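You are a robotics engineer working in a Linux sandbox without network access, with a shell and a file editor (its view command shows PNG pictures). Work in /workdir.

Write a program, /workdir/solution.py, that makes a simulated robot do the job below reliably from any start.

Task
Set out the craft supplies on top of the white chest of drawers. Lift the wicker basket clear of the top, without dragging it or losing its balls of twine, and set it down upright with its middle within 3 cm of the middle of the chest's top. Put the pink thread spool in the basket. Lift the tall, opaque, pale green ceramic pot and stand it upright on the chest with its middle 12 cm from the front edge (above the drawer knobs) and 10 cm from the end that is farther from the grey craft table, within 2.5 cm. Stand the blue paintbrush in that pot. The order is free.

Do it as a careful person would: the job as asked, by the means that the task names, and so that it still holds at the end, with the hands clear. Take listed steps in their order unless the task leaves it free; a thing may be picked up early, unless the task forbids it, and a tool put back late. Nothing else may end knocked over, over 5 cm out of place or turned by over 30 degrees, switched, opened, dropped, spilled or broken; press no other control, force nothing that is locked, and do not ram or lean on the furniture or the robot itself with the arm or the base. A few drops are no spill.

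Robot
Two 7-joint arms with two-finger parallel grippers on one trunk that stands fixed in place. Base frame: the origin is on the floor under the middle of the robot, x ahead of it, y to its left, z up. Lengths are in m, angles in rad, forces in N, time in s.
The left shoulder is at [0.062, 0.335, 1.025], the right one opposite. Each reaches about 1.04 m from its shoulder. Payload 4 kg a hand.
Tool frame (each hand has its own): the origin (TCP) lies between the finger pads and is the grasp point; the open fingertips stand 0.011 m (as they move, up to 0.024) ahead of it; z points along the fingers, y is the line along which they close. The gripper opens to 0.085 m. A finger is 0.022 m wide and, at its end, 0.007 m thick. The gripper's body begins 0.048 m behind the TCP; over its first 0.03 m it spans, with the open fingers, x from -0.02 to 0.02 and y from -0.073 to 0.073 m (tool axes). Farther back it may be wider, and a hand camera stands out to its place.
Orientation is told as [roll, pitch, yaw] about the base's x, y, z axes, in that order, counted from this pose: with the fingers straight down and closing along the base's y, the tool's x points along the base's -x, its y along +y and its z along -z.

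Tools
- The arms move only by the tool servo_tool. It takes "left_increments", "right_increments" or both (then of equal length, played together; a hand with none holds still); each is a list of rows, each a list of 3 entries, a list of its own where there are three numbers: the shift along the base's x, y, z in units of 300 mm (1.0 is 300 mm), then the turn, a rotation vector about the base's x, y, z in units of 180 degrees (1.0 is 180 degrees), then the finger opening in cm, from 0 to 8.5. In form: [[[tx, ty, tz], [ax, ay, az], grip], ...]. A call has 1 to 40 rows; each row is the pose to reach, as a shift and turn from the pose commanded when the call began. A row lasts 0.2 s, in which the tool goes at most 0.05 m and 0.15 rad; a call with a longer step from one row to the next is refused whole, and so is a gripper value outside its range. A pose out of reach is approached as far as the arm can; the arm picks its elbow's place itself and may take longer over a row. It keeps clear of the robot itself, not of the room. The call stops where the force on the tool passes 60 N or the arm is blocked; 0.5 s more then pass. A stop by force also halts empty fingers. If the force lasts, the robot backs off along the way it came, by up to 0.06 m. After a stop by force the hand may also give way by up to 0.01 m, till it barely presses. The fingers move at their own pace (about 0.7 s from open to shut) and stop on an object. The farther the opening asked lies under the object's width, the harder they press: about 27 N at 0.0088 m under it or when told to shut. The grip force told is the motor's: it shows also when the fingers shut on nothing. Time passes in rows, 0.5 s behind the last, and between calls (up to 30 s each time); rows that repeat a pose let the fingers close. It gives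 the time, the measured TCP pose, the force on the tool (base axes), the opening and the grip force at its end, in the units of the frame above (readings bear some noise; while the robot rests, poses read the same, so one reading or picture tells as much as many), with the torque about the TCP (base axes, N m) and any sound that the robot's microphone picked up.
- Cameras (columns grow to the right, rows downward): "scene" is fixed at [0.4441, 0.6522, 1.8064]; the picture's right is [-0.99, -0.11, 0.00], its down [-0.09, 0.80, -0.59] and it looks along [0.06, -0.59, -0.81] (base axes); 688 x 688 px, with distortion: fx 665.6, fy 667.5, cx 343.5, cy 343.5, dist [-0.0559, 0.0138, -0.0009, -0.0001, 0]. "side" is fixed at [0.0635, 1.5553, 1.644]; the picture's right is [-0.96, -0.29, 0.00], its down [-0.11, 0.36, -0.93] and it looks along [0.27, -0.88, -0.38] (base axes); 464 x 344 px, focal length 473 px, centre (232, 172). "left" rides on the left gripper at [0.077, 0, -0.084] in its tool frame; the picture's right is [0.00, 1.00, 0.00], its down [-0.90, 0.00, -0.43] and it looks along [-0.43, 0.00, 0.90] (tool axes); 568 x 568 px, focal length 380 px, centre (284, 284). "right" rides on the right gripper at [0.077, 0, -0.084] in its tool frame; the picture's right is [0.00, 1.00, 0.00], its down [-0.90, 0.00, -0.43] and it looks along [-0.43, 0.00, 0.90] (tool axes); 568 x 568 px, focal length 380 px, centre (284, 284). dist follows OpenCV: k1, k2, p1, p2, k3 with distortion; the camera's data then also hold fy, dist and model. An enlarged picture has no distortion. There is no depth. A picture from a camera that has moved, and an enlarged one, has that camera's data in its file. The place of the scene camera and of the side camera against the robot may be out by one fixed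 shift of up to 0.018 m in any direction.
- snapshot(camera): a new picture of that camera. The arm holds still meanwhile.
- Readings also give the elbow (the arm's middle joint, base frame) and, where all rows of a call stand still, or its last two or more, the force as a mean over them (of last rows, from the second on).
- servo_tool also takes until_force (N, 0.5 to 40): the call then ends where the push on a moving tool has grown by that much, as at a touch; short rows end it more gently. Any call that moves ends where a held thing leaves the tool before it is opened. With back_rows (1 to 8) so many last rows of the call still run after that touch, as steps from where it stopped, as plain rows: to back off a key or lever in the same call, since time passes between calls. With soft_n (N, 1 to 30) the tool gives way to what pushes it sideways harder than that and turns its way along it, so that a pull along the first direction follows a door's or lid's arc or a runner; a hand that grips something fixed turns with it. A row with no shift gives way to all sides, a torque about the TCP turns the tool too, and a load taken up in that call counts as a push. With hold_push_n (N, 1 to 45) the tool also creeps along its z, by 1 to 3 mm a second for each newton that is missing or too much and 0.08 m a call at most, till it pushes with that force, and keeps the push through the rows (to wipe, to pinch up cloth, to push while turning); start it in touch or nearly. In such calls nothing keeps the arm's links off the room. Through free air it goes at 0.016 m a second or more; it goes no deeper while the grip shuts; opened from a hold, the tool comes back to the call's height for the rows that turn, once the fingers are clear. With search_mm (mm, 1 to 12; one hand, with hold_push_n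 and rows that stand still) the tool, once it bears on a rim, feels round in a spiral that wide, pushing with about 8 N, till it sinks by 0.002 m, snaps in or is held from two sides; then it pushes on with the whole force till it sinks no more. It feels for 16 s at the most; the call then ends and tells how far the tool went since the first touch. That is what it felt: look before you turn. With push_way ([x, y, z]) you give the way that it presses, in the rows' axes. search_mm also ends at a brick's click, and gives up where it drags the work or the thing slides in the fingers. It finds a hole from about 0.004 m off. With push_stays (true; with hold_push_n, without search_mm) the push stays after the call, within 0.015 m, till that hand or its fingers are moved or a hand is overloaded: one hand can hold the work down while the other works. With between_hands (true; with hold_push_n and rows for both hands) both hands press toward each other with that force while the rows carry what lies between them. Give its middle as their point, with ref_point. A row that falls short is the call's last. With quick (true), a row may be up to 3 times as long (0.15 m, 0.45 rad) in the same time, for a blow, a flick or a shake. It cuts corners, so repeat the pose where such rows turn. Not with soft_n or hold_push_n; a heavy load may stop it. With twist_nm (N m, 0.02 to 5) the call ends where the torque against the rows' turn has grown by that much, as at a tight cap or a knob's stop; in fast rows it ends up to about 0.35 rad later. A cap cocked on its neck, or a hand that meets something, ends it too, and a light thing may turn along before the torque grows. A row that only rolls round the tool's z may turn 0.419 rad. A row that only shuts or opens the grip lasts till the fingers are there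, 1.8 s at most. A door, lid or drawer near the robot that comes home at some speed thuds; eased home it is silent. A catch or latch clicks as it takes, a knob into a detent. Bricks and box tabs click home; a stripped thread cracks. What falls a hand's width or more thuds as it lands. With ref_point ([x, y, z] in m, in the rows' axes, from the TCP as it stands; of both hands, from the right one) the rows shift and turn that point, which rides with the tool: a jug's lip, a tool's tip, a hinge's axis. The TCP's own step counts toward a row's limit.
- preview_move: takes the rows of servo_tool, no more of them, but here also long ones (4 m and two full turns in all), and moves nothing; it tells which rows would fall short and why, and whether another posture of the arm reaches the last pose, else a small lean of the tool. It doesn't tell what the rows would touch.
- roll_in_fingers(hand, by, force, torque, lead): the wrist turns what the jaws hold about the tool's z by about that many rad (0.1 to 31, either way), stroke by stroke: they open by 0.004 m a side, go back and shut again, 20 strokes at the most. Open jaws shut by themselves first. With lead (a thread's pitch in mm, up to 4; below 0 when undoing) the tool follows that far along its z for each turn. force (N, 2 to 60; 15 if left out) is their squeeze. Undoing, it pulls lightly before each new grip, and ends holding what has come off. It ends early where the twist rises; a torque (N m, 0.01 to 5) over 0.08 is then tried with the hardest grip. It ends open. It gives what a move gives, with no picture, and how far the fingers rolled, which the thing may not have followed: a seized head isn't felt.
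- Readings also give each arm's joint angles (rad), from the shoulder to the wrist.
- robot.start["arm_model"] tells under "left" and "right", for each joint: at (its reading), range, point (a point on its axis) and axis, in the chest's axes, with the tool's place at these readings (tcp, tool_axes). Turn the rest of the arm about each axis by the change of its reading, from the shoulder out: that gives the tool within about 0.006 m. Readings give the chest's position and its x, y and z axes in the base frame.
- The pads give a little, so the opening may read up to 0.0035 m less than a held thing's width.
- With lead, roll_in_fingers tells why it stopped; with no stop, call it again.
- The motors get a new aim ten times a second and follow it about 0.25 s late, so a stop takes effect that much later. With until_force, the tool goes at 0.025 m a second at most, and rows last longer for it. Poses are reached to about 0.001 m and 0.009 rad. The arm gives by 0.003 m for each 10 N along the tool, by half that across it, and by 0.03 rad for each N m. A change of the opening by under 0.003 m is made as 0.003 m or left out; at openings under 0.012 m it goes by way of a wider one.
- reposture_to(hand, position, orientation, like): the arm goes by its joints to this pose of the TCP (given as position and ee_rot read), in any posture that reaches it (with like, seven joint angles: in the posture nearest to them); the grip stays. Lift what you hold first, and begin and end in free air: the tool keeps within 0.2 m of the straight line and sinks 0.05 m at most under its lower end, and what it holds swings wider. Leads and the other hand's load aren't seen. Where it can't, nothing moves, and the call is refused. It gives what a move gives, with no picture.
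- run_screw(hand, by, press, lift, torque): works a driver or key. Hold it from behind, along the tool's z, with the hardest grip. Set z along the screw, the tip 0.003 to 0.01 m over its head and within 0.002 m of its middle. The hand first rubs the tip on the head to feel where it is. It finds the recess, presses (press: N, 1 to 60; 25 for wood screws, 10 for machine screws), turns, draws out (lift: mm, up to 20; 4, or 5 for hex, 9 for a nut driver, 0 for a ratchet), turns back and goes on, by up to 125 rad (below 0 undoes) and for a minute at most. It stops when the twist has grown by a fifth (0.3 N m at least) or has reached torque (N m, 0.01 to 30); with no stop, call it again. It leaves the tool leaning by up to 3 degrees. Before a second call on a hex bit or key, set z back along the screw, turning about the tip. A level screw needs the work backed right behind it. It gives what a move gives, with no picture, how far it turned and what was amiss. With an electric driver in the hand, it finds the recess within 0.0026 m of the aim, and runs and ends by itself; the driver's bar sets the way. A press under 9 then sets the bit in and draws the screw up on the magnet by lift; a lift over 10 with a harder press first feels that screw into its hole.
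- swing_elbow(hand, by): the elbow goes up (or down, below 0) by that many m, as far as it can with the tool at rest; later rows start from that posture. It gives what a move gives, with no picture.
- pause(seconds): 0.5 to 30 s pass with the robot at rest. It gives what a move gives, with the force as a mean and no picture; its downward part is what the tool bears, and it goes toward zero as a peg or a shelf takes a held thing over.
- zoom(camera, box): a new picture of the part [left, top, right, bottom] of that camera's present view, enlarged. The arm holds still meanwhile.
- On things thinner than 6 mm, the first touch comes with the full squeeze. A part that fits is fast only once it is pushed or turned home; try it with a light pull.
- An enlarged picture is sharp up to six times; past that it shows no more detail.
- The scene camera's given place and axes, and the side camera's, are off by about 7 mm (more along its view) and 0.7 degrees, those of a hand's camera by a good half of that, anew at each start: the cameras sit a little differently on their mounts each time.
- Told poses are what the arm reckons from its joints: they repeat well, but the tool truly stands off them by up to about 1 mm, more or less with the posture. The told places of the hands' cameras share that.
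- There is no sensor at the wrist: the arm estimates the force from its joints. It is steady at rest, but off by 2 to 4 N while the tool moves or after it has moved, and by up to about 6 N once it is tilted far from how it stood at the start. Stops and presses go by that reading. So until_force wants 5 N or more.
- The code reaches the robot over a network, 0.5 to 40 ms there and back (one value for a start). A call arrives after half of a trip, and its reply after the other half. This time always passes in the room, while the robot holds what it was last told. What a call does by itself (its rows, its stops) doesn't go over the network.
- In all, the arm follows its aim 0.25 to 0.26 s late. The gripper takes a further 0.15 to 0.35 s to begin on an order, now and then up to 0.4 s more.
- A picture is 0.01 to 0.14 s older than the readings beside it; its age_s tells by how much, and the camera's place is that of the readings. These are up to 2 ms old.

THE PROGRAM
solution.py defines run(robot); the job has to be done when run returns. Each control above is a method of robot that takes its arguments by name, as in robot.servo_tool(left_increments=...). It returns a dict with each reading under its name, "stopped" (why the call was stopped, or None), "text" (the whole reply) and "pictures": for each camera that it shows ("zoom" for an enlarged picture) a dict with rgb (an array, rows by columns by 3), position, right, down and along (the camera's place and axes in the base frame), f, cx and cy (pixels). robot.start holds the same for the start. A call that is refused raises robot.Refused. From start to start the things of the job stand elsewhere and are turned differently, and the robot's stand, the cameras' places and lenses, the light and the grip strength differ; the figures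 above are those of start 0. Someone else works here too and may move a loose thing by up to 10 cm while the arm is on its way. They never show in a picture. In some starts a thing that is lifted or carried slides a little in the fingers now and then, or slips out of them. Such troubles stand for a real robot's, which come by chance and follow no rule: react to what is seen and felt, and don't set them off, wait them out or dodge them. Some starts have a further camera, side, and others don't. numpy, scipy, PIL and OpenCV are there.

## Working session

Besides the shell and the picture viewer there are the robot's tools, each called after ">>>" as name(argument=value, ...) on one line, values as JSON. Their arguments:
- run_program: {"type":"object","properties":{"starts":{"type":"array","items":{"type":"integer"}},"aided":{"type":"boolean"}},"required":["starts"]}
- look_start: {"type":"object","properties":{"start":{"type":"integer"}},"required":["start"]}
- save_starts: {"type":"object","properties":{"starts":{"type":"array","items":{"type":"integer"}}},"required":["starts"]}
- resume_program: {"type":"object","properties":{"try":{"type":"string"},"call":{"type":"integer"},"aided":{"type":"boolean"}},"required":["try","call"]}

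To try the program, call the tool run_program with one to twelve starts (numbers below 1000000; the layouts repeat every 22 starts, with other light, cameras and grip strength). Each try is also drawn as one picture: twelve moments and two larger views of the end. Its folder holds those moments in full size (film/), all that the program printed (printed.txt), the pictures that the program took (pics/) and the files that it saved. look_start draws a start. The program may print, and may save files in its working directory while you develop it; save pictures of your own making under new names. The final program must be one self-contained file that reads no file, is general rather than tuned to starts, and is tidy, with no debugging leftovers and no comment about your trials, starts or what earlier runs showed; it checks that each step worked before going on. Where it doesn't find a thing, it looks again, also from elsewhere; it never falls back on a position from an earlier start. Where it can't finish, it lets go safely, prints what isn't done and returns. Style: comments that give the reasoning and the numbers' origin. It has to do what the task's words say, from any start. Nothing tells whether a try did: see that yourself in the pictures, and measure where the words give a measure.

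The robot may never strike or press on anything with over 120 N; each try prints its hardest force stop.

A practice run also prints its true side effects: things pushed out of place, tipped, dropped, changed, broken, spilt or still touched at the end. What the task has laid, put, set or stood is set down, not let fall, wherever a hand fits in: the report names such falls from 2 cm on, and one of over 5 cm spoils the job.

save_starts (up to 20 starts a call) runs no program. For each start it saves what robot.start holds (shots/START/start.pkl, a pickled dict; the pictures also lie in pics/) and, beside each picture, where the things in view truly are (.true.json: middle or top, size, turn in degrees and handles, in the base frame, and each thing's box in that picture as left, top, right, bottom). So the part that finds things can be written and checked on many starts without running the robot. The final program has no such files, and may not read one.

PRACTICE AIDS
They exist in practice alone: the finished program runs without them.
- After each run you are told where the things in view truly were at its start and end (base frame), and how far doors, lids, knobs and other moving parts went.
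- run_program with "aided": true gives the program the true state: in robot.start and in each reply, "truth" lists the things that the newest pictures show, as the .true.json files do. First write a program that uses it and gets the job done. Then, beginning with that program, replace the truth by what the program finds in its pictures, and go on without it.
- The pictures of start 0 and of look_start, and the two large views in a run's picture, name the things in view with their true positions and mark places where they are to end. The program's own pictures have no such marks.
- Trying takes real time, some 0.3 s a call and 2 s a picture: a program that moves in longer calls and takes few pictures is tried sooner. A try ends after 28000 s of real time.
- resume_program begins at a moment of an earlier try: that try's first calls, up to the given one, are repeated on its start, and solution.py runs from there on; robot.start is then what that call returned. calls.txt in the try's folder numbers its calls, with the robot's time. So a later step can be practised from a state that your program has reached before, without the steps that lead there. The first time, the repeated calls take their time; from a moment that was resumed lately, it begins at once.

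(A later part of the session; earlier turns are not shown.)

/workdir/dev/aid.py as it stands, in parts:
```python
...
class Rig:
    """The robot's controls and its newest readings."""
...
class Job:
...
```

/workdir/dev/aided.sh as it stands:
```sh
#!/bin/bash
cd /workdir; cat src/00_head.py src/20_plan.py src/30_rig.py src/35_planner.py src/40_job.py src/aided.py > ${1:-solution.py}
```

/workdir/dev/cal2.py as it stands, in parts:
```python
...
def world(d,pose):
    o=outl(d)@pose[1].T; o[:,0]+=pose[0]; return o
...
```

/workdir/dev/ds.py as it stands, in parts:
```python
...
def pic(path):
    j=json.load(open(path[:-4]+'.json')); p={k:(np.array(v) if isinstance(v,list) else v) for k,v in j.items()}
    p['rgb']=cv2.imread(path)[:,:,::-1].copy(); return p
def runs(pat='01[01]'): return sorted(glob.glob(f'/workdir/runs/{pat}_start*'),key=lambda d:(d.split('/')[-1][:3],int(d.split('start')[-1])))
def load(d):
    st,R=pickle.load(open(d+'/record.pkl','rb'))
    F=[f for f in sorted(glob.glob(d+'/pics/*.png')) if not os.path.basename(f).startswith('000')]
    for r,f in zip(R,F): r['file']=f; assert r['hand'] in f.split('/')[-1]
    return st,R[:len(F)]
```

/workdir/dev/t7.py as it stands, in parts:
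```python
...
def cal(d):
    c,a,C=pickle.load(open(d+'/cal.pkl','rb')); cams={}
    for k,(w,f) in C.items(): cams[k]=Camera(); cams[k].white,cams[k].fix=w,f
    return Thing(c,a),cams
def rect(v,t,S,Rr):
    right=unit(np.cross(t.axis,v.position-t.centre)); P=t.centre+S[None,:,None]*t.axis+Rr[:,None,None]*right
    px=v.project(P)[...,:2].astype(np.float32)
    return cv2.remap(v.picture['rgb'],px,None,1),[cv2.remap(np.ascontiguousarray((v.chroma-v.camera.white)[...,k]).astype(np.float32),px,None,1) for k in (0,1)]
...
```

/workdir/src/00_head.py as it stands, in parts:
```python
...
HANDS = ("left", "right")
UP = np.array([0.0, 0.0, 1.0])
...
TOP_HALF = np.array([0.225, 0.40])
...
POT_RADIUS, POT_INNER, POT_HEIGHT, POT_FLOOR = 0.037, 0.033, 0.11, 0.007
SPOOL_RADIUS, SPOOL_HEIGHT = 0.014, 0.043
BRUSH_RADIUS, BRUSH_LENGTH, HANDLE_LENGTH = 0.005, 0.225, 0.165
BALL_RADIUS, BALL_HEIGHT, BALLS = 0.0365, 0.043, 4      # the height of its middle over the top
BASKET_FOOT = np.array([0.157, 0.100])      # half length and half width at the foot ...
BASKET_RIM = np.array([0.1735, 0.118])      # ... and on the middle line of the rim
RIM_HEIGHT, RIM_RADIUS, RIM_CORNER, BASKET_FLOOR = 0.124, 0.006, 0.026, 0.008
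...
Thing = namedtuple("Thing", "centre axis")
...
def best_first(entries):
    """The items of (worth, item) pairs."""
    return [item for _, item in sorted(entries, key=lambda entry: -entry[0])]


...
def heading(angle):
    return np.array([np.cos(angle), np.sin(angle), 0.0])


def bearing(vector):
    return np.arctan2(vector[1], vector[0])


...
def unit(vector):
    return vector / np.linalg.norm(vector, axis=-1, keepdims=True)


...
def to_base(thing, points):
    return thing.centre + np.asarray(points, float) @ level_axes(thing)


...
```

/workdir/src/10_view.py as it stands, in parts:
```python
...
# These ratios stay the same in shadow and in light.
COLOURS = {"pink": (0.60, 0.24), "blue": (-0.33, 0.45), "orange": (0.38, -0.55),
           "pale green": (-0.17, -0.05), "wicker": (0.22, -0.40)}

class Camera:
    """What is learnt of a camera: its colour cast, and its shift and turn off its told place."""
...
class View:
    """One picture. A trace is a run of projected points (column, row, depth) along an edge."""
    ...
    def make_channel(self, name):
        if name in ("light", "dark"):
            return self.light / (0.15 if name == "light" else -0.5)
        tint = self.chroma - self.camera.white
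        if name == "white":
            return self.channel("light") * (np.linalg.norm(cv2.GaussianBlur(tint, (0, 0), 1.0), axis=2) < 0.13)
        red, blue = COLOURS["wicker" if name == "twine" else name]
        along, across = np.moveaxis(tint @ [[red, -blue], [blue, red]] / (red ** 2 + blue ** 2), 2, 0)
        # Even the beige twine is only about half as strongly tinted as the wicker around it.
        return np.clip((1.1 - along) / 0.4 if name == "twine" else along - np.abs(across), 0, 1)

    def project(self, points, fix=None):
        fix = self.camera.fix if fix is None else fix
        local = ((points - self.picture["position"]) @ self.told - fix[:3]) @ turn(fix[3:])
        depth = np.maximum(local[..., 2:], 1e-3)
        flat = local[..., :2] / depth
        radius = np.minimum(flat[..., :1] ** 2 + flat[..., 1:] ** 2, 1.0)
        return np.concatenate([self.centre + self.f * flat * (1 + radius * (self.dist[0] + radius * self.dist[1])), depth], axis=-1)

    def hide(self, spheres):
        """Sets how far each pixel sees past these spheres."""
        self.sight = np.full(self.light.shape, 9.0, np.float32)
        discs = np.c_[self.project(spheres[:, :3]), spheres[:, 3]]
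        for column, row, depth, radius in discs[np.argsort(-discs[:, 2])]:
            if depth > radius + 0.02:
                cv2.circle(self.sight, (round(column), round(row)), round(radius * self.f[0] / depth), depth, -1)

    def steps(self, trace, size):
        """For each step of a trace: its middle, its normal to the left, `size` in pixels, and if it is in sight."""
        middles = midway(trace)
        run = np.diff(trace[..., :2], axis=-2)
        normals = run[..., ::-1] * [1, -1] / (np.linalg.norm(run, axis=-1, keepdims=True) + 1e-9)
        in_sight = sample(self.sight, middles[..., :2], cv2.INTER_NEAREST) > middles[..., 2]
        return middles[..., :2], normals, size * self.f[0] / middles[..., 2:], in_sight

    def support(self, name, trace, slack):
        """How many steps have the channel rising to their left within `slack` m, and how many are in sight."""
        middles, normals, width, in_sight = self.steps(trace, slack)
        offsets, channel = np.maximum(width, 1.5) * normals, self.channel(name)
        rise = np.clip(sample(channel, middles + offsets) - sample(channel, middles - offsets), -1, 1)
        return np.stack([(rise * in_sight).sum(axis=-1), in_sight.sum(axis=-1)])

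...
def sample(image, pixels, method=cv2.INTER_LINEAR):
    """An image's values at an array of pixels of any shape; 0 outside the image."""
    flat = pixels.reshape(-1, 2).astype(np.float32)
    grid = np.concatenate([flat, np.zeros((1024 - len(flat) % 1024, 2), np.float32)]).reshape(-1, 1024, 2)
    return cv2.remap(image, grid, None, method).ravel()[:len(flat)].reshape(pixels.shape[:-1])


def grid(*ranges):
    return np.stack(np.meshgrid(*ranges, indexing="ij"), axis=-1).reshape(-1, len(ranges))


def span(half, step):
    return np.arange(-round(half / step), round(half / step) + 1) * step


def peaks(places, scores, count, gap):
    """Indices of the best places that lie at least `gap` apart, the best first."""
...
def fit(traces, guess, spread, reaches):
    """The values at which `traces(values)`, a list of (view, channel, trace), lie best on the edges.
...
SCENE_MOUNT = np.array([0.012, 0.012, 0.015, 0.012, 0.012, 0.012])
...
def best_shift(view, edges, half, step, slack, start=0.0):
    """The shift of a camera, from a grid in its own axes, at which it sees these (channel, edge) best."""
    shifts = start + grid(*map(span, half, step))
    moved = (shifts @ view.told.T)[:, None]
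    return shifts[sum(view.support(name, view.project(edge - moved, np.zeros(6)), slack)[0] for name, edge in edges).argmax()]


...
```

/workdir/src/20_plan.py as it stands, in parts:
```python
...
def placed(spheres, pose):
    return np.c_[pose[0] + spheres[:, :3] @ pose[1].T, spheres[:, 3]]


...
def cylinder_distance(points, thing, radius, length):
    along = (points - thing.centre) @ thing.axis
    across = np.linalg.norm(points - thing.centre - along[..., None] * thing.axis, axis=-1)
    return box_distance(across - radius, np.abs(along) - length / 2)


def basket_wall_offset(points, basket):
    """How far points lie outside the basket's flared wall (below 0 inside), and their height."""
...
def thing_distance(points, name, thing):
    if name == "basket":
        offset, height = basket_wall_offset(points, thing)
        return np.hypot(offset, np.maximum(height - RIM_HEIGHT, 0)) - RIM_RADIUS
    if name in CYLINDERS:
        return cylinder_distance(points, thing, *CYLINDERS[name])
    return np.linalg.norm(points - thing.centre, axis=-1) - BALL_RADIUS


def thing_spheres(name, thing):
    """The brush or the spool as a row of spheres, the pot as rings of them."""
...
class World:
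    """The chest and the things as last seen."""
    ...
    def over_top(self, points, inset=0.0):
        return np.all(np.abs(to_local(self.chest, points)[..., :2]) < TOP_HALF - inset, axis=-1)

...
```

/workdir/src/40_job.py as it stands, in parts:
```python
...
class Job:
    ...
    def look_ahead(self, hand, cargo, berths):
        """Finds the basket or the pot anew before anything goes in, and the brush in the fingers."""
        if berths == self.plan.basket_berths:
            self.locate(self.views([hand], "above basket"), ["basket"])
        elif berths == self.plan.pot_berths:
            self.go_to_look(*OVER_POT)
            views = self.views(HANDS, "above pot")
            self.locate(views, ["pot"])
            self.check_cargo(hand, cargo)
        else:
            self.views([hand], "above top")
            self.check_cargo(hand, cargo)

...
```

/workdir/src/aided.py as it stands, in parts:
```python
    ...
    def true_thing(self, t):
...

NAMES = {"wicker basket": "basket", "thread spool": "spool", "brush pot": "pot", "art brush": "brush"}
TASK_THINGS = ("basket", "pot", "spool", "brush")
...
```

View /workdir/dev/a.jpg

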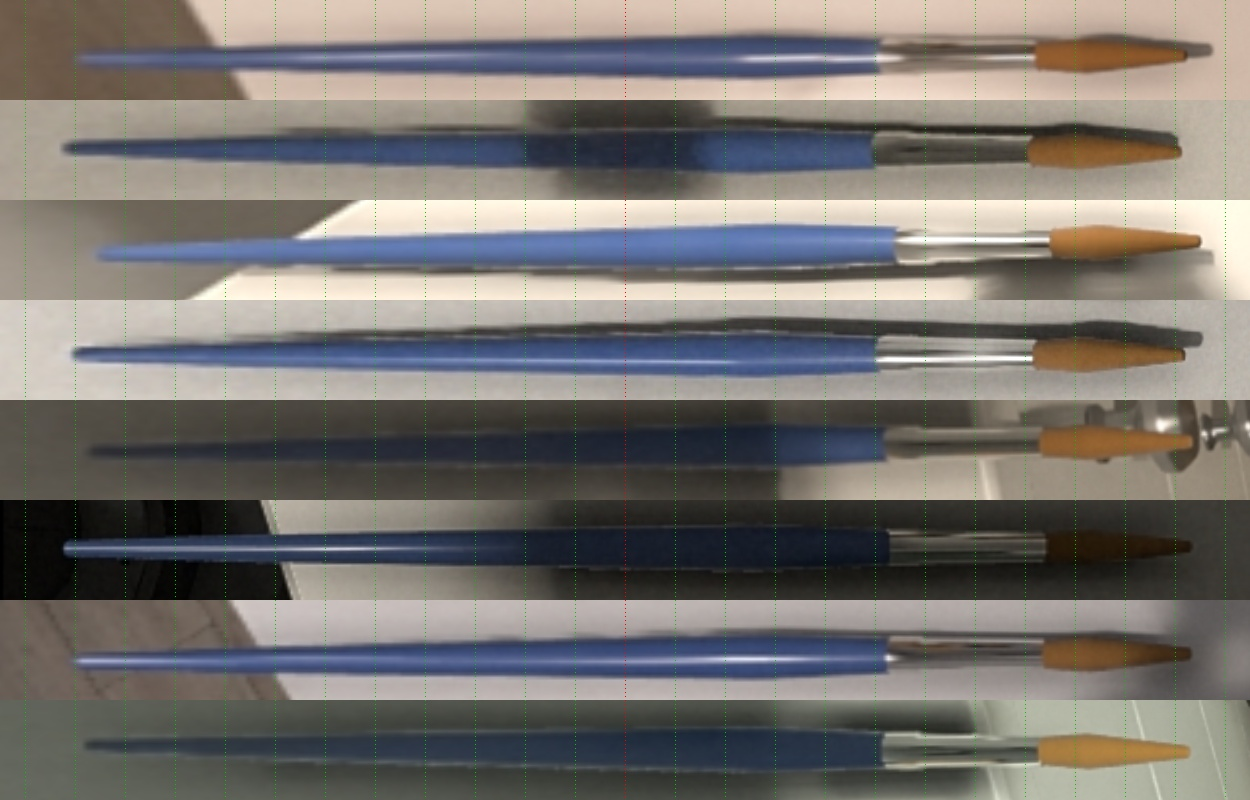

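```bash
cd /workdir; cat > dev/t8.py <<'EOF'
from t7 import *
np.set_printoptions(precision=2)
tiles=[]
def tile(v,t,half):
    S=np.linspace(-half,half,300); im,ch=rect(v,t,S,S); im=im[:,:,::-1].copy()
    for k in np.arange(-half,half,.01 if half>.04 else .005): p=int((k+half)/2/half*299); im[::5,p]=im[p,::5]=(0,0,255) if abs(k)<1e-6 else (0,200,0)
    tiles.append(im); return ch
d='/workdir/runs/013_start22'; st,R=load(d); chest,cams=cal(d)
for i in (32,34,46):
    r=R[i]; v=View(pic(r['file']),cams['left']); t=Job.true_thing(None,[t for t in r['truth'] if t['name']=='thread spool'][0]); ch=tile(v,t,.03); print('pink',[np.median(c[120:180,120:180]).round(2) for c in ch])
for d in runs('014')[:6]:
    st,R=load(d); chest,cams=cal(d); r=R[0]; v=View(pic(r['file']),cams['left']); T={NAMES.get(t['name']):t for t in r['truth']}
    b=Job.true_thing(None,T['basket']); tint=v.chroma-v.camera.white
    def col(P): px=v.project(P)[...,:2].reshape(-1,2).round().astype(int).clip(0,567); return np.percentile(tint[px[:,1],px[:,0]],[15,50,85],axis=0).T.ravel()
    g=np.c_[grid(span(.02,.002),span(.02,.002)),np.zeros(441)]
    print('pot',col(np.array(T['pot']['centre'])+.055*UP+g),'floor',col(to_base(b,[.07,.11,.01])+g),'wall',col(to_base(b,[-.11,0,.07])+g[:,[2,0,1]]*[1,3,1]),'beige',col(to_base(b,[.04,.02,.06])+g),'green',col(to_base(b,[.045,-.11,.06])+g))
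    if len(tiles)<5:
        for off in ([.04,.02],[.045,-.11]):
            c=to_base(b,[*off,.043]); ray=unit(v.position-c); tile(v,Thing(c,unit(np.cross(np.cross(ray,UP),ray))),.06); print('view angle',np.degrees(np.arccos(ray[2])))
for d in runs('014')[:5]:
    st,R=load(d); chest,cams=cal(d); r=[r for r in R if r['tag']=='above basket'][0]; tiles.append(cv2.resize(cv2.imread(r['file']),(300,300)))
cv2.imwrite('/workdir/dev/a.jpg',np.vstack([np.hstack(tiles[:5]),np.hstack(tiles[5:10])]))
EOF
python dev/t8.py
```

```text
pink [np.float32(0.43), np.float32(0.14)]
pink [np.float32(0.42), np.float32(0.14)]
pink [np.float32(0.39), np.float32(0.15)]
pot [-0.19 -0.14 -0.13 -0.05 -0.03 -0.02] floor [ 0.16  0.2   0.24 -0.35 -0.29 -0.23] wall [ 0.17  0.19  0.21 -0.34 -0.31 -0.29] beige [ 0.09  0.1   0.11 -0.2  -0.18 -0.17] green [-0.46 -0.44 -0.38 -0.4  -0.38 -0.33]
view angle 35.176287072770904
view angle 37.20188451280984
pot [-0.19 -0.15 -0.12 -0.04 -0.02 -0.01] floor [ 0.16  0.19  0.22 -0.36 -0.3  -0.23] wall [ 0.17  0.19  0.21 -0.34 -0.31 -0.28] beige [ 0.09  0.1   0.11 -0.2  -0.18 -0.17] green [-0.47 -0.44 -0.38 -0.4  -0.37 -0.33]
pot [-0.18 -0.15 -0.13 -0.05 -0.03 -0.02] floor [ 0.16  0.19  0.22 -0.34 -0.3  -0.24] wall [ 0.16  0.18  0.2  -0.33 -0.31 -0.29] beige [ 0.08  0.09  0.1  -0.18 -0.17 -0.16] green [-0.48 -0.45 -0.4  -0.4  -0.38 -0.33]
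pot [-0.18 -0.15 -0.13 -0.05 -0.03 -0.02] floor [ 0.17  0.2   0.22 -0.33 -0.29 -0.25] wall [ 0.17  0.19  0.2  -0.34 -0.32 -0.3 ] beige [ 0.09  0.09  0.1  -0.18 -0.18 -0.17] green [-0.47 -0.45 -0.4  -0.4  -0.39 -0.34]
pot [-0.18 -0.14 -0.13 -0.04 -0.02 -0.02] floor [ 0.17  0.2   0.23 -0.35 -0.3  -0.25] wall [ 0.17  0.19  0.21 -0.34 -0.31 -0.28] beige [ 0.09  0.1   0.11 -0.19 -0.18 -0.17] green [-0.46 -0.44 -0.38 -0.4  -0.38 -0.33]
pot [-0.19 -0.15 -0.13 -0.05 -0.03 -0.02] floor [ 0.17  0.2   0.22 -0.34 -0.29 -0.26] wall [ 0.17  0.19  0.21 -0.34 -0.31 -0.29] beige [ 0.09  0.1   0.11 -0.19 -0.18 -0.17] green [-0.47 -0.44 -0.4  -0.4  -0.38 -0.34]
```

View /workdir/dev/a.jpg

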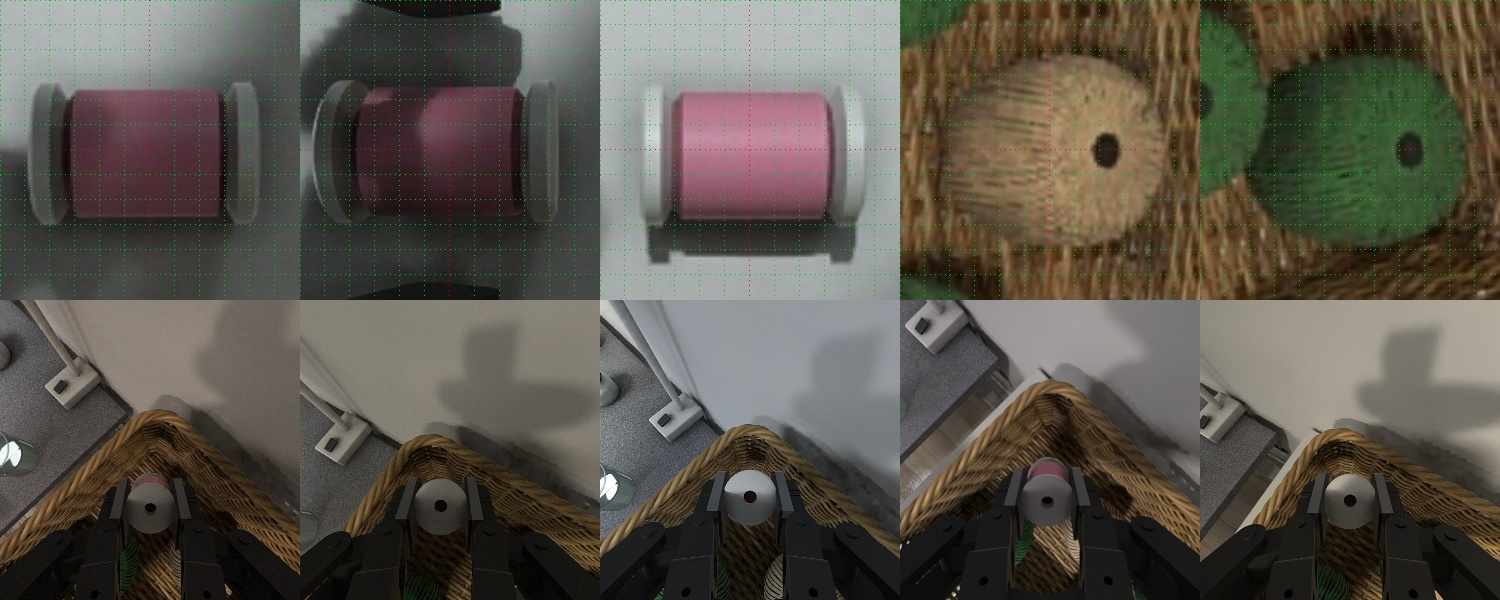

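```bash
cd /workdir; python - <<'EOF'
def sub(f,a,b):
    s=open(f).read(); assert s.count(a)==1,(f,a,s.count(a)); open(f,'w').write(s.replace(a,b))
V='src/10_view.py'
sub(V,'''COLOURS = {"pink": (0.60, 0.24), "blue": (-0.33, 0.45), "orange": (0.38, -0.55),
           "pale green": (-0.17, -0.05), "wicker": (0.22, -0.40)}''','''COLOURS = {"pink": (0.38, 0.13), "blue": (-0.19, 0.31), "pale green": (-0.14, -0.03), "brown": (0.18, -0.29)}''')
sub(V,'COLOURS["wicker" if','COLOURS["brown" if')
sub(V,'(1.1 - along) / 0.4 if','(1 - along) / 0.4 if')
sub('src/20_plan.py','''    return np.linalg.norm(points - thing.centre, axis=-1) - BALL_RADIUS''','''    return cylinder_distance(points, thing, BALL_RADIUS / 2, BALL_RADIUS) - BALL_RADIUS / 2     # a rounded barrel''')
sub('src/00_head.py','BALL_RADIUS, BALL_HEIGHT, BALLS = 0.0365,','BALL_RADIUS, BALL_HEIGHT, BALLS = 0.037,')
sub('src/00_head.py','''    return np.array([np.cos(angle), np.sin(angle), 0.0])''','''    return np.stack([np.cos(angle), np.sin(angle), np.zeros_like(angle)], axis=-1)''')
EOF
cat > src/25_find.py <<'EOF'


# ---------------------------------------------------------------- finding the things

def contour(corners, steps):
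    """Rows of (height, radius, angle) from corner to corner, in so many steps each."""
    corners = np.array(corners, float) * [1, 1, np.pi / 180]
    return np.concatenate([corners[:1]] + [np.linspace(a, b, count + 1)[1:] for a, b, count in zip(corners, corners[1:], steps)])


def ring(height, radius, steps):
    return contour([(height, radius, 0), (height, radius, 360)], [steps])


def spindle(profile, steps):
    """The side view of a thin round thing with this profile of (height, radius)."""
    return contour([(*point, 90) for point in profile] + [(*point, -90) for point in profile[::-1]], [*steps, 1, *steps[::-1]])


# The edges by which the round things are known, measured on them: height along the axis, radius,
# and angle from the side that faces the camera. Each runs anticlockwise round its channel.
SHAPES = {
    "pot": [("pale green", ring(POT_HEIGHT / 2, POT_RADIUS, 36))],
    "spool": [("pink", contour([(-0.015, 0.0125, -90), (-0.015, 0.0125, 90), (0.015, 0.0125, 90),
                                (0.015, 0.0125, -90), (-0.015, 0.0125, -90)], [8, 5, 8, 5])),
              ("dark", ring(SPOOL_HEIGHT / 2, 0.003, 12))],
    "brush": [("blue", spindle([(-0.111, 0.0014), (0.028, 0.0043), (0.052, 0.0035), (0.052, 0.0)], [12, 3, 2])),
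              ("brown", spindle([(0.083, 0.0), (0.083, 0.0028), (0.092, 0.0033), (0.112, 0.001)], [2, 1, 2]))],
    "ball": [("twine", contour([(-0.026, BALL_RADIUS, -90), (-0.026, BALL_RADIUS, 90), (0.026, BALL_RADIUS, 90),
                                (0.026, BALL_RADIUS, 270), (-0.026, BALL_RADIUS, 270)], [8, 2, 12, 2])),
             ("dark", ring(0.038, 0.0065, 12))]}


def basket_loops(basket, steps=20):
    """Points round the basket's foot and on the middle line of its rim, with the outward directions."""
    corners = BASKET_RIM[::-1] * [[-1, -1], [1, -1], [1, 1], [-1, 1], [-1, -1]]
    loop = np.concatenate([*np.linspace(corners[:-1], corners[1:], steps, endpoint=False, axis=1), corners[:1]])
    inner = BASKET_RIM[::-1] - RIM_CORNER
    core = np.clip(loop, -inner, inner)
    axes = np.stack([basket.axis, np.cross(UP, basket.axis)], axis=-2)
    centre, outward = basket.centre[..., None, :], unit(loop - core) @ axes
    return (centre + core / inner * BASKET_FOOT[::-1] @ axes,
            centre + core @ axes + RIM_CORNER * outward + RIM_HEIGHT * UP, outward)


def outlines(view, name, thing):
    """A thing's edges as this camera sees them, as (channel, points); the thing may be an array of places."""
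    if name == "basket":
        foot, rim, outward = basket_loops(thing)
        ray = view.position - rim
        across = unit(ray[..., 2:] * outward - (ray * outward).sum(axis=-1, keepdims=True) * UP)
        facing = (np.cross(rim - foot, ray) * np.cross(UP, outward)).sum(axis=-1, keepdims=True) > 0
        return [("brown", np.where(facing, foot, rim + RIM_RADIUS * across))]
    right = unit(np.cross(thing.axis, view.position - thing.centre))
    axes = np.stack([thing.axis, np.cross(right, thing.axis), right], axis=-2)
    return [(channel, thing.centre[..., None, :] + np.c_[height, radius * np.cos(angle), radius * np.sin(angle)] @ axes)
            for channel, (height, radius, angle) in ((channel, rows.T) for channel, rows in SHAPES[name])]


def supports(views, name, thing, slack):
    """For each view, the steps of the thing's edges that it shows, and those that it could show."""
    return np.stack([sum(view.support(channel, view.project(points), slack) for channel, points in outlines(view, name, thing))
                     for view in views], axis=1)


def refine(views, name, thing, slack, in_hand=False):
    """Fits a thing to its edges. Unless it is in a hand it keeps its height, and stands or lies as it does."""
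    free = np.array([1, 1, in_hand])
    turning = 0.0 if thing.axis[2] == 1 else 0.1 if name == "spool" else 0.05

    def moved(values):
        return Thing(thing.centre + values[:3], unit(thing.axis + values[3:]))

    return moved(fit(lambda values: [(view, channel, view.project(points)) for view in views
                                     for channel, points in outlines(view, name, moved(values))],
                     np.zeros(6), np.r_[2 * slack * free, turning * free], [(1.3 * slack, 3), (slack / 2, 2)]))


def spots(views, chest, channel, height, step, radius):
    """Points of a grid over the top that some view shows within `radius` of this colour."""
    points = to_base(chest, grid(span(TOP_HALF[0] + 0.03, step), span(TOP_HALF[1], step), [height]))
    near = np.zeros(len(points), bool)
    for view in views:
        seen = view.project(points)
        distances = cv2.distanceTransform((view.channel(channel) < 0.45).astype(np.uint8), cv2.DIST_L2, 3)
        near |= ((sample(distances, seen[:, :2]) <= radius * view.f[0] / seen[:, 2])
                 & (sample(view.sight, seen[:, :2], cv2.INTER_NEAREST) > seen[:, 2]))
    return points[near]


def pairs(points, axes, shift=0.0):
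    """Each point with each axis, as one Thing of arrays; its middle lies `shift` along the axis from the point."""
    axes = np.tile(axes, (len(points), 1))
    return Thing(np.repeat(points, len(axes) // max(len(points), 1), axis=0) + shift * axes, axes)


def places(views, world, name):
    """Where a thing may be, as Things of arrays, one for each way in which it can rest."""
    chest, basket, pot = world.chest, world.things.get("basket"), world.things.get("pot")

    def inside(points):
        return np.zeros(len(points), bool) if basket is None else basket_wall_offset(points, basket)[0] < 0

    if name == "basket":
        points = spots(views, chest, "brown", RIM_HEIGHT, 0.014, 0.05) - RIM_HEIGHT * UP
        yield pairs(points[world.over_top(points, 0.07)], heading(bearing(chest.axis) + span(0.7, 0.1)))
    elif name == "pot":
        points = spots(views, chest, "pale green", POT_HEIGHT, 0.005, 0.01)
        yield pairs(points[~inside(points)], UP, -POT_HEIGHT / 2)
    elif name == "spool":
        points = spots(views, chest, "pink", 0.02, 0.004, 0.025) - 0.02 * UP
        # In the basket it rests on the floor, or higher up between the balls.
        points = np.concatenate([points[~inside(points)]] + [points[inside(points)] + rise * UP for rise in (BASKET_FLOOR, 0.05)])
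        yield pairs(points, UP, SPOOL_HEIGHT / 2)
        yield pairs(points + SPOOL_RADIUS * UP, heading(np.radians(np.arange(0, 180, 22.5))))
    else:
        # The handle is thickest 0.028 m from the brush's middle.
        yield pairs(spots(views, chest, "blue", BRUSH_RADIUS, 0.0035, 0.002), heading(np.radians(np.arange(0, 360, 3))), -0.028)
        if pot is not None:
            feet, crossings = (points[np.hypot(points[:, 0], points[:, 1]) < POT_INNER] for points in (
                grid(span(POT_INNER, step), span(POT_INNER, step), [height])
                for step, height in ((0.008, POT_FLOOR - POT_HEIGHT / 2), (0.005, POT_HEIGHT / 2))))
            axes = unit(crossings - feet[:, None]).reshape(-1, 3)
            yield Thing(pot.centre + np.repeat(feet, len(crossings), axis=0) + BRUSH_LENGTH / 2 * axes, axes)


SLACK = {"basket": 0.009, "pot": 0.004, "spool": 0.003, "brush": 0.003, "ball": 0.004}


def best_place(views, name, options, in_hand=False):
    found = []
    for option in options:
        if len(option.centre):
            best = supports(views, name, option, SLACK[name])[0].sum(axis=0).argmax()
            thing = refine(views, name, Thing(option.centre[best], option.axis[best]), SLACK[name], in_hand)
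            shown, in_sight = supports(views, name, thing, SLACK[name] / 2)
            found.append((shown.sum(), (thing, shown, in_sight)))
    return best_first(found)[0] if found else None


def screens(world, name):
    """Spheres for the basket's wall and the pot, which may hide this thing."""
    spheres = [np.zeros((0, 4))]
    if "basket" in world.things and name != "basket":
        wall = np.linspace(*basket_loops(world.things["basket"], 36)[:2], 14).reshape(-1, 3)
        spheres.append(np.c_[wall, np.full(len(wall), 0.007)])
    if "pot" in world.things and name != "pot":
        spheres.append(thing_spheres("pot", world.things["pot"]))
    return np.concatenate(spheres)


def find_balls(views, basket):
    points = to_base(basket, grid(*[span(half - BALL_RADIUS + 0.01, 0.004) for half in BASKET_FOOT[::-1]], [BALL_HEIGHT]))
    shown, in_sight = supports(views, "ball", pairs(points, UP), SLACK["ball"]).sum(axis=1)
    return [(refine(views, "ball", Thing(points[index], UP), SLACK["ball"]), shown[index], in_sight[index])
            for index in peaks(points, shown, BALLS + 1, 1.7 * BALL_RADIUS)]


def align_scene(view, world, arms):
    """Finds how the scene camera truly sits, from the things that the hands' cameras have placed."""
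    view.camera.fix = np.zeros(6)
    view.hide(arms)
    edges = [edge for name in TASK_THINGS if name in world.things for edge in outlines(view, name, world.things[name])]
    shift = best_shift(view, edges, [0.06, 0.06, 0.04], [0.004, 0.004, 0.02], 0.004)
    view.camera.fix = fit(lambda fix: [(view, channel, view.project(points, fix)) for channel, points in edges],
                          np.r_[shift, 0, 0, 0], SCENE_MOUNT, [(0, 4), (0, 3), (0, 2)])
    shown, in_sight = sum(view.support(channel, view.project(points), 0.002) for channel, points in edges)
    return shown, in_sight
EOF
cat > dev/pf.py <<'EOF'
"""Finders on recorded looks."""
import sys,os,time; sys.path.insert(0,'/workdir/dev')
os.environ['OMP_NUM_THREADS']='1'; os.environ['OPENBLAS_NUM_THREADS']='1'
exec(''.join(open('/workdir/src/'+f).read() for f in ('00_head.py','10_view.py','20_plan.py','25_find.py','30_rig.py')))
TASK_THINGS=("basket","pot","spool","brush")
from ds import *
import aid
cv2.setNumThreads(1)
np.set_printoptions(precision=1,suppress=True,linewidth=220)
OFF=[(-.04,-.06),(.045,-.11),(.04,.02),(-.04,.1)]
def looks(R):
    out=[]
    for r in R:
        if out and out[-1][0]['time']==r['time'] and r['hand'] not in [q['hand'] for q in out[-1]]: out[-1].append(r)
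        else: out.append([r])
    return out
def err(name,t,T):
    if name not in T: return None
    u=T[name]; a=np.degrees(np.arccos(np.clip(t.axis@u.axis if name=='brush' else abs(t.axis@u.axis),-1,1)))
    return np.r_[(t.centre-u.centre)*1e3,a]
def draw(views,things,f,size=600):
    im=[]
    for v in views:
        a=cv2.resize(v.picture['rgb'][:,:,::-1],None,fx=2,fy=2)
        for name,t in things.items():
            for ch,P in outlines(v,name.split()[0],t):
                m,n,w,s=v.steps(v.project(P),0)
                for p,k in zip(m,s):
                    if np.abs(p).max()<2000: cv2.circle(a,tuple(np.round((p*2+.5)*16).astype(int)),28,(0,0,255) if k else (255,255,0),-1,16,4)
        im.append(cv2.resize(a,(size,size),interpolation=cv2.INTER_AREA))
    if f: cv2.imwrite(f,np.hstack(im))
    return np.hstack(im)
def one(d,only=None,show=None):
    st,R=load(d)
    class Rb: start=st
    rig=Rig(Rb); c,a,C=pickle.load(open(d+'/cal.pkl','rb')); cams={}
    for k,(w,f) in C.items(): cams[k]=Camera(); cams[k].white,cams[k].fix=w,f
    W=World(); W.chest=Thing(c,a); rows=[]
    for k,L in enumerate(looks(R)):
        if only is not None and k and k not in only: continue
        rig.state=L[0]['state']; arms=np.concatenate([rig.spheres(h) for h in HANDS]); tag=L[0]['tag']
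        views=[View(pic(r['file']),cams[r['hand']]) for r in L]
        T={aid.NAMES[t['name']]:aid.Job.true_thing(None,t) for r in L for t in r['truth'] if t['name'] in aid.NAMES}
        if tag=='survey': W.things.clear()
        def find(views,names,note):
            for name in names:
                if name in L[0]['holding'].values(): continue
                t0=time.process_time()
                for v in views: v.hide(np.concatenate([arms,screens(W,name)]))
                r=best_place(views,name,places(views,W,name))
                e=r and err(name,r[0],T)
                rows.append(dict(d=d,k=k,tag=tag+note,name=name,cams=[q['hand'] for q in L][:len(views)],err=e,shown=r and r[1],sight=r and r[2],t=time.process_time()-t0,thing=r and r[0],true=T.get(name)))
                if r and e is not None and np.linalg.norm(e[:3])<15: W.things[name]=r[0]
                elif name in T: W.things[name]=T[name]
                if name=='basket' and tag=='survey' and name in W.things:
                    for v in views: v.hide(np.concatenate([arms,screens(W,'ball')]))
                    B=find_balls(views,W.things[name])
                    for i,(b,sh,si) in enumerate(B):
                        tb=to_base(T['basket'],[(*o,.043) for o in OFF]); j=np.linalg.norm(tb-b.centre,axis=1).argmin()
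                        rows.append(dict(d=d,k=k,tag=tag+note,name='ball' if i<4 else 'ball5',err=np.r_[(b.centre-tb[j])*1e3,0],shown=np.array([sh]),sight=np.array([si]),t=0,thing=b,cams=[]))
                        if i<4: W.things[f'ball {i}']=b
        if k==0 and len(views)==3:
            find(views[:2],TASK_THINGS,'0'); sh,si=align_scene(views[2],W,arms)
            rows.append(dict(d=d,k=k,tag='align',name='scene',err=cams['scene'].fix/SCENE_MOUNT,shown=np.array([sh]),sight=np.array([si]),t=0,cams=[]))
        find(views,TASK_THINGS,'')
        if show is not None and k in only:
            for v in views: v.hide(arms)
            show.append(draw(views,{**W.things,**{r['name']:r['thing'] for r in rows if r['k']==k and r['name'] in TASK_THINGS and r['thing']}},None))
    return rows
if __name__=='__main__':
    from multiprocessing import Pool
    rows=[]
    with Pool(2) as P:
        for r in P.imap(one,runs(sys.argv[1])): rows+=r
    pickle.dump(rows,open(sys.argv[2],'wb'))
EOF
cat > dev/t9.py <<'EOF'
from pf import *
show=[]
for a in sys.argv[1:]:
    d,ks=a.split(':'); ks=eval(f'[{ks}]')
    for r in one('/workdir/runs/'+d.replace('_','_start'),ks,show):
        if r['k'] in ks: print(r['k'],r['tag'],r['name'],r['err'],r['shown'],r['sight'],'%.1fs'%r['t'])
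w=max(s.shape[1] for s in show); cv2.imwrite('/workdir/dev/a.jpg',np.vstack([np.pad(s,((0,0),(0,w-s.shape[1]),(0,0))) for s in show]),[1,90])
EOF
python dev/t9.py 014_26:0
```

```text
0 survey0 basket [0.8 0.3 0.  0.2] [66.3 22.6] [74. 34.] 0.6s
0 survey0 ball [1.5 0.5 0.  0. ] [46.6] [72.] 0.0s
0 survey0 ball [0.9 0.7 0.  0. ] [42.1] [62.] 0.0s
0 survey0 ball [1.1 0.5 0.  0. ] [39.6] [57.] 0.0s
0 survey0 ball [1.9 0.9 0.  0. ] [27.1] [34.] 0.0s
0 survey0 ball5 [-3.6 79.8  0.   0. ] [11.5] [56.] 0.0s
0 survey0 pot [ 2.   0.6 -0.   0. ] [15.8  0. ] [36.  0.] 0.1s
0 survey0 spool [1.4 0.9 0.5 0. ] [19.1 26.7] [38. 38.] 0.1s
0 survey0 brush [ 0.1 -0.3  0.   0.4] [28.9 25.9] [46. 46.] 0.4s
0 align scene [ 0.1  0.5  1.2 -1.4 -1.   0.4] [117.1] [200.] 0.0s
0 survey basket [0.7 0.4 0.  0.2] [67.3 22.7 72.7] [75. 34. 80.] 0.9s
0 survey ball [ 0.8 -0.4  0.   0. ] [72.3] [108.] 0.0s
0 survey ball [0.7 0.  0.  0. ] [64.6] [93.] 0.0s
0 survey ball [ 0.6 -0.5  0.   0. ] [63.5] [98.] 0.0s
0 survey ball [ 1.4 -0.4  0.   0. ] [49.2] [70.] 0.0s
0 survey ball5 [-4.3 78.4  0.   0. ] [13.8] [92.] 0.0s
0 survey pot [ 1.8  0.4 -0.   0. ] [15.8  0.  17.9] [36.  0. 36.] 0.1s
0 survey spool [1.6 0.6 0.5 0. ] [18.9 26.5 21.3] [38. 38. 38.] 0.2s
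0 survey brush [-0.4 -0.7  0.   0.3] [28.9 25.6 24.9] [46. 46. 46.] 0.7s
```

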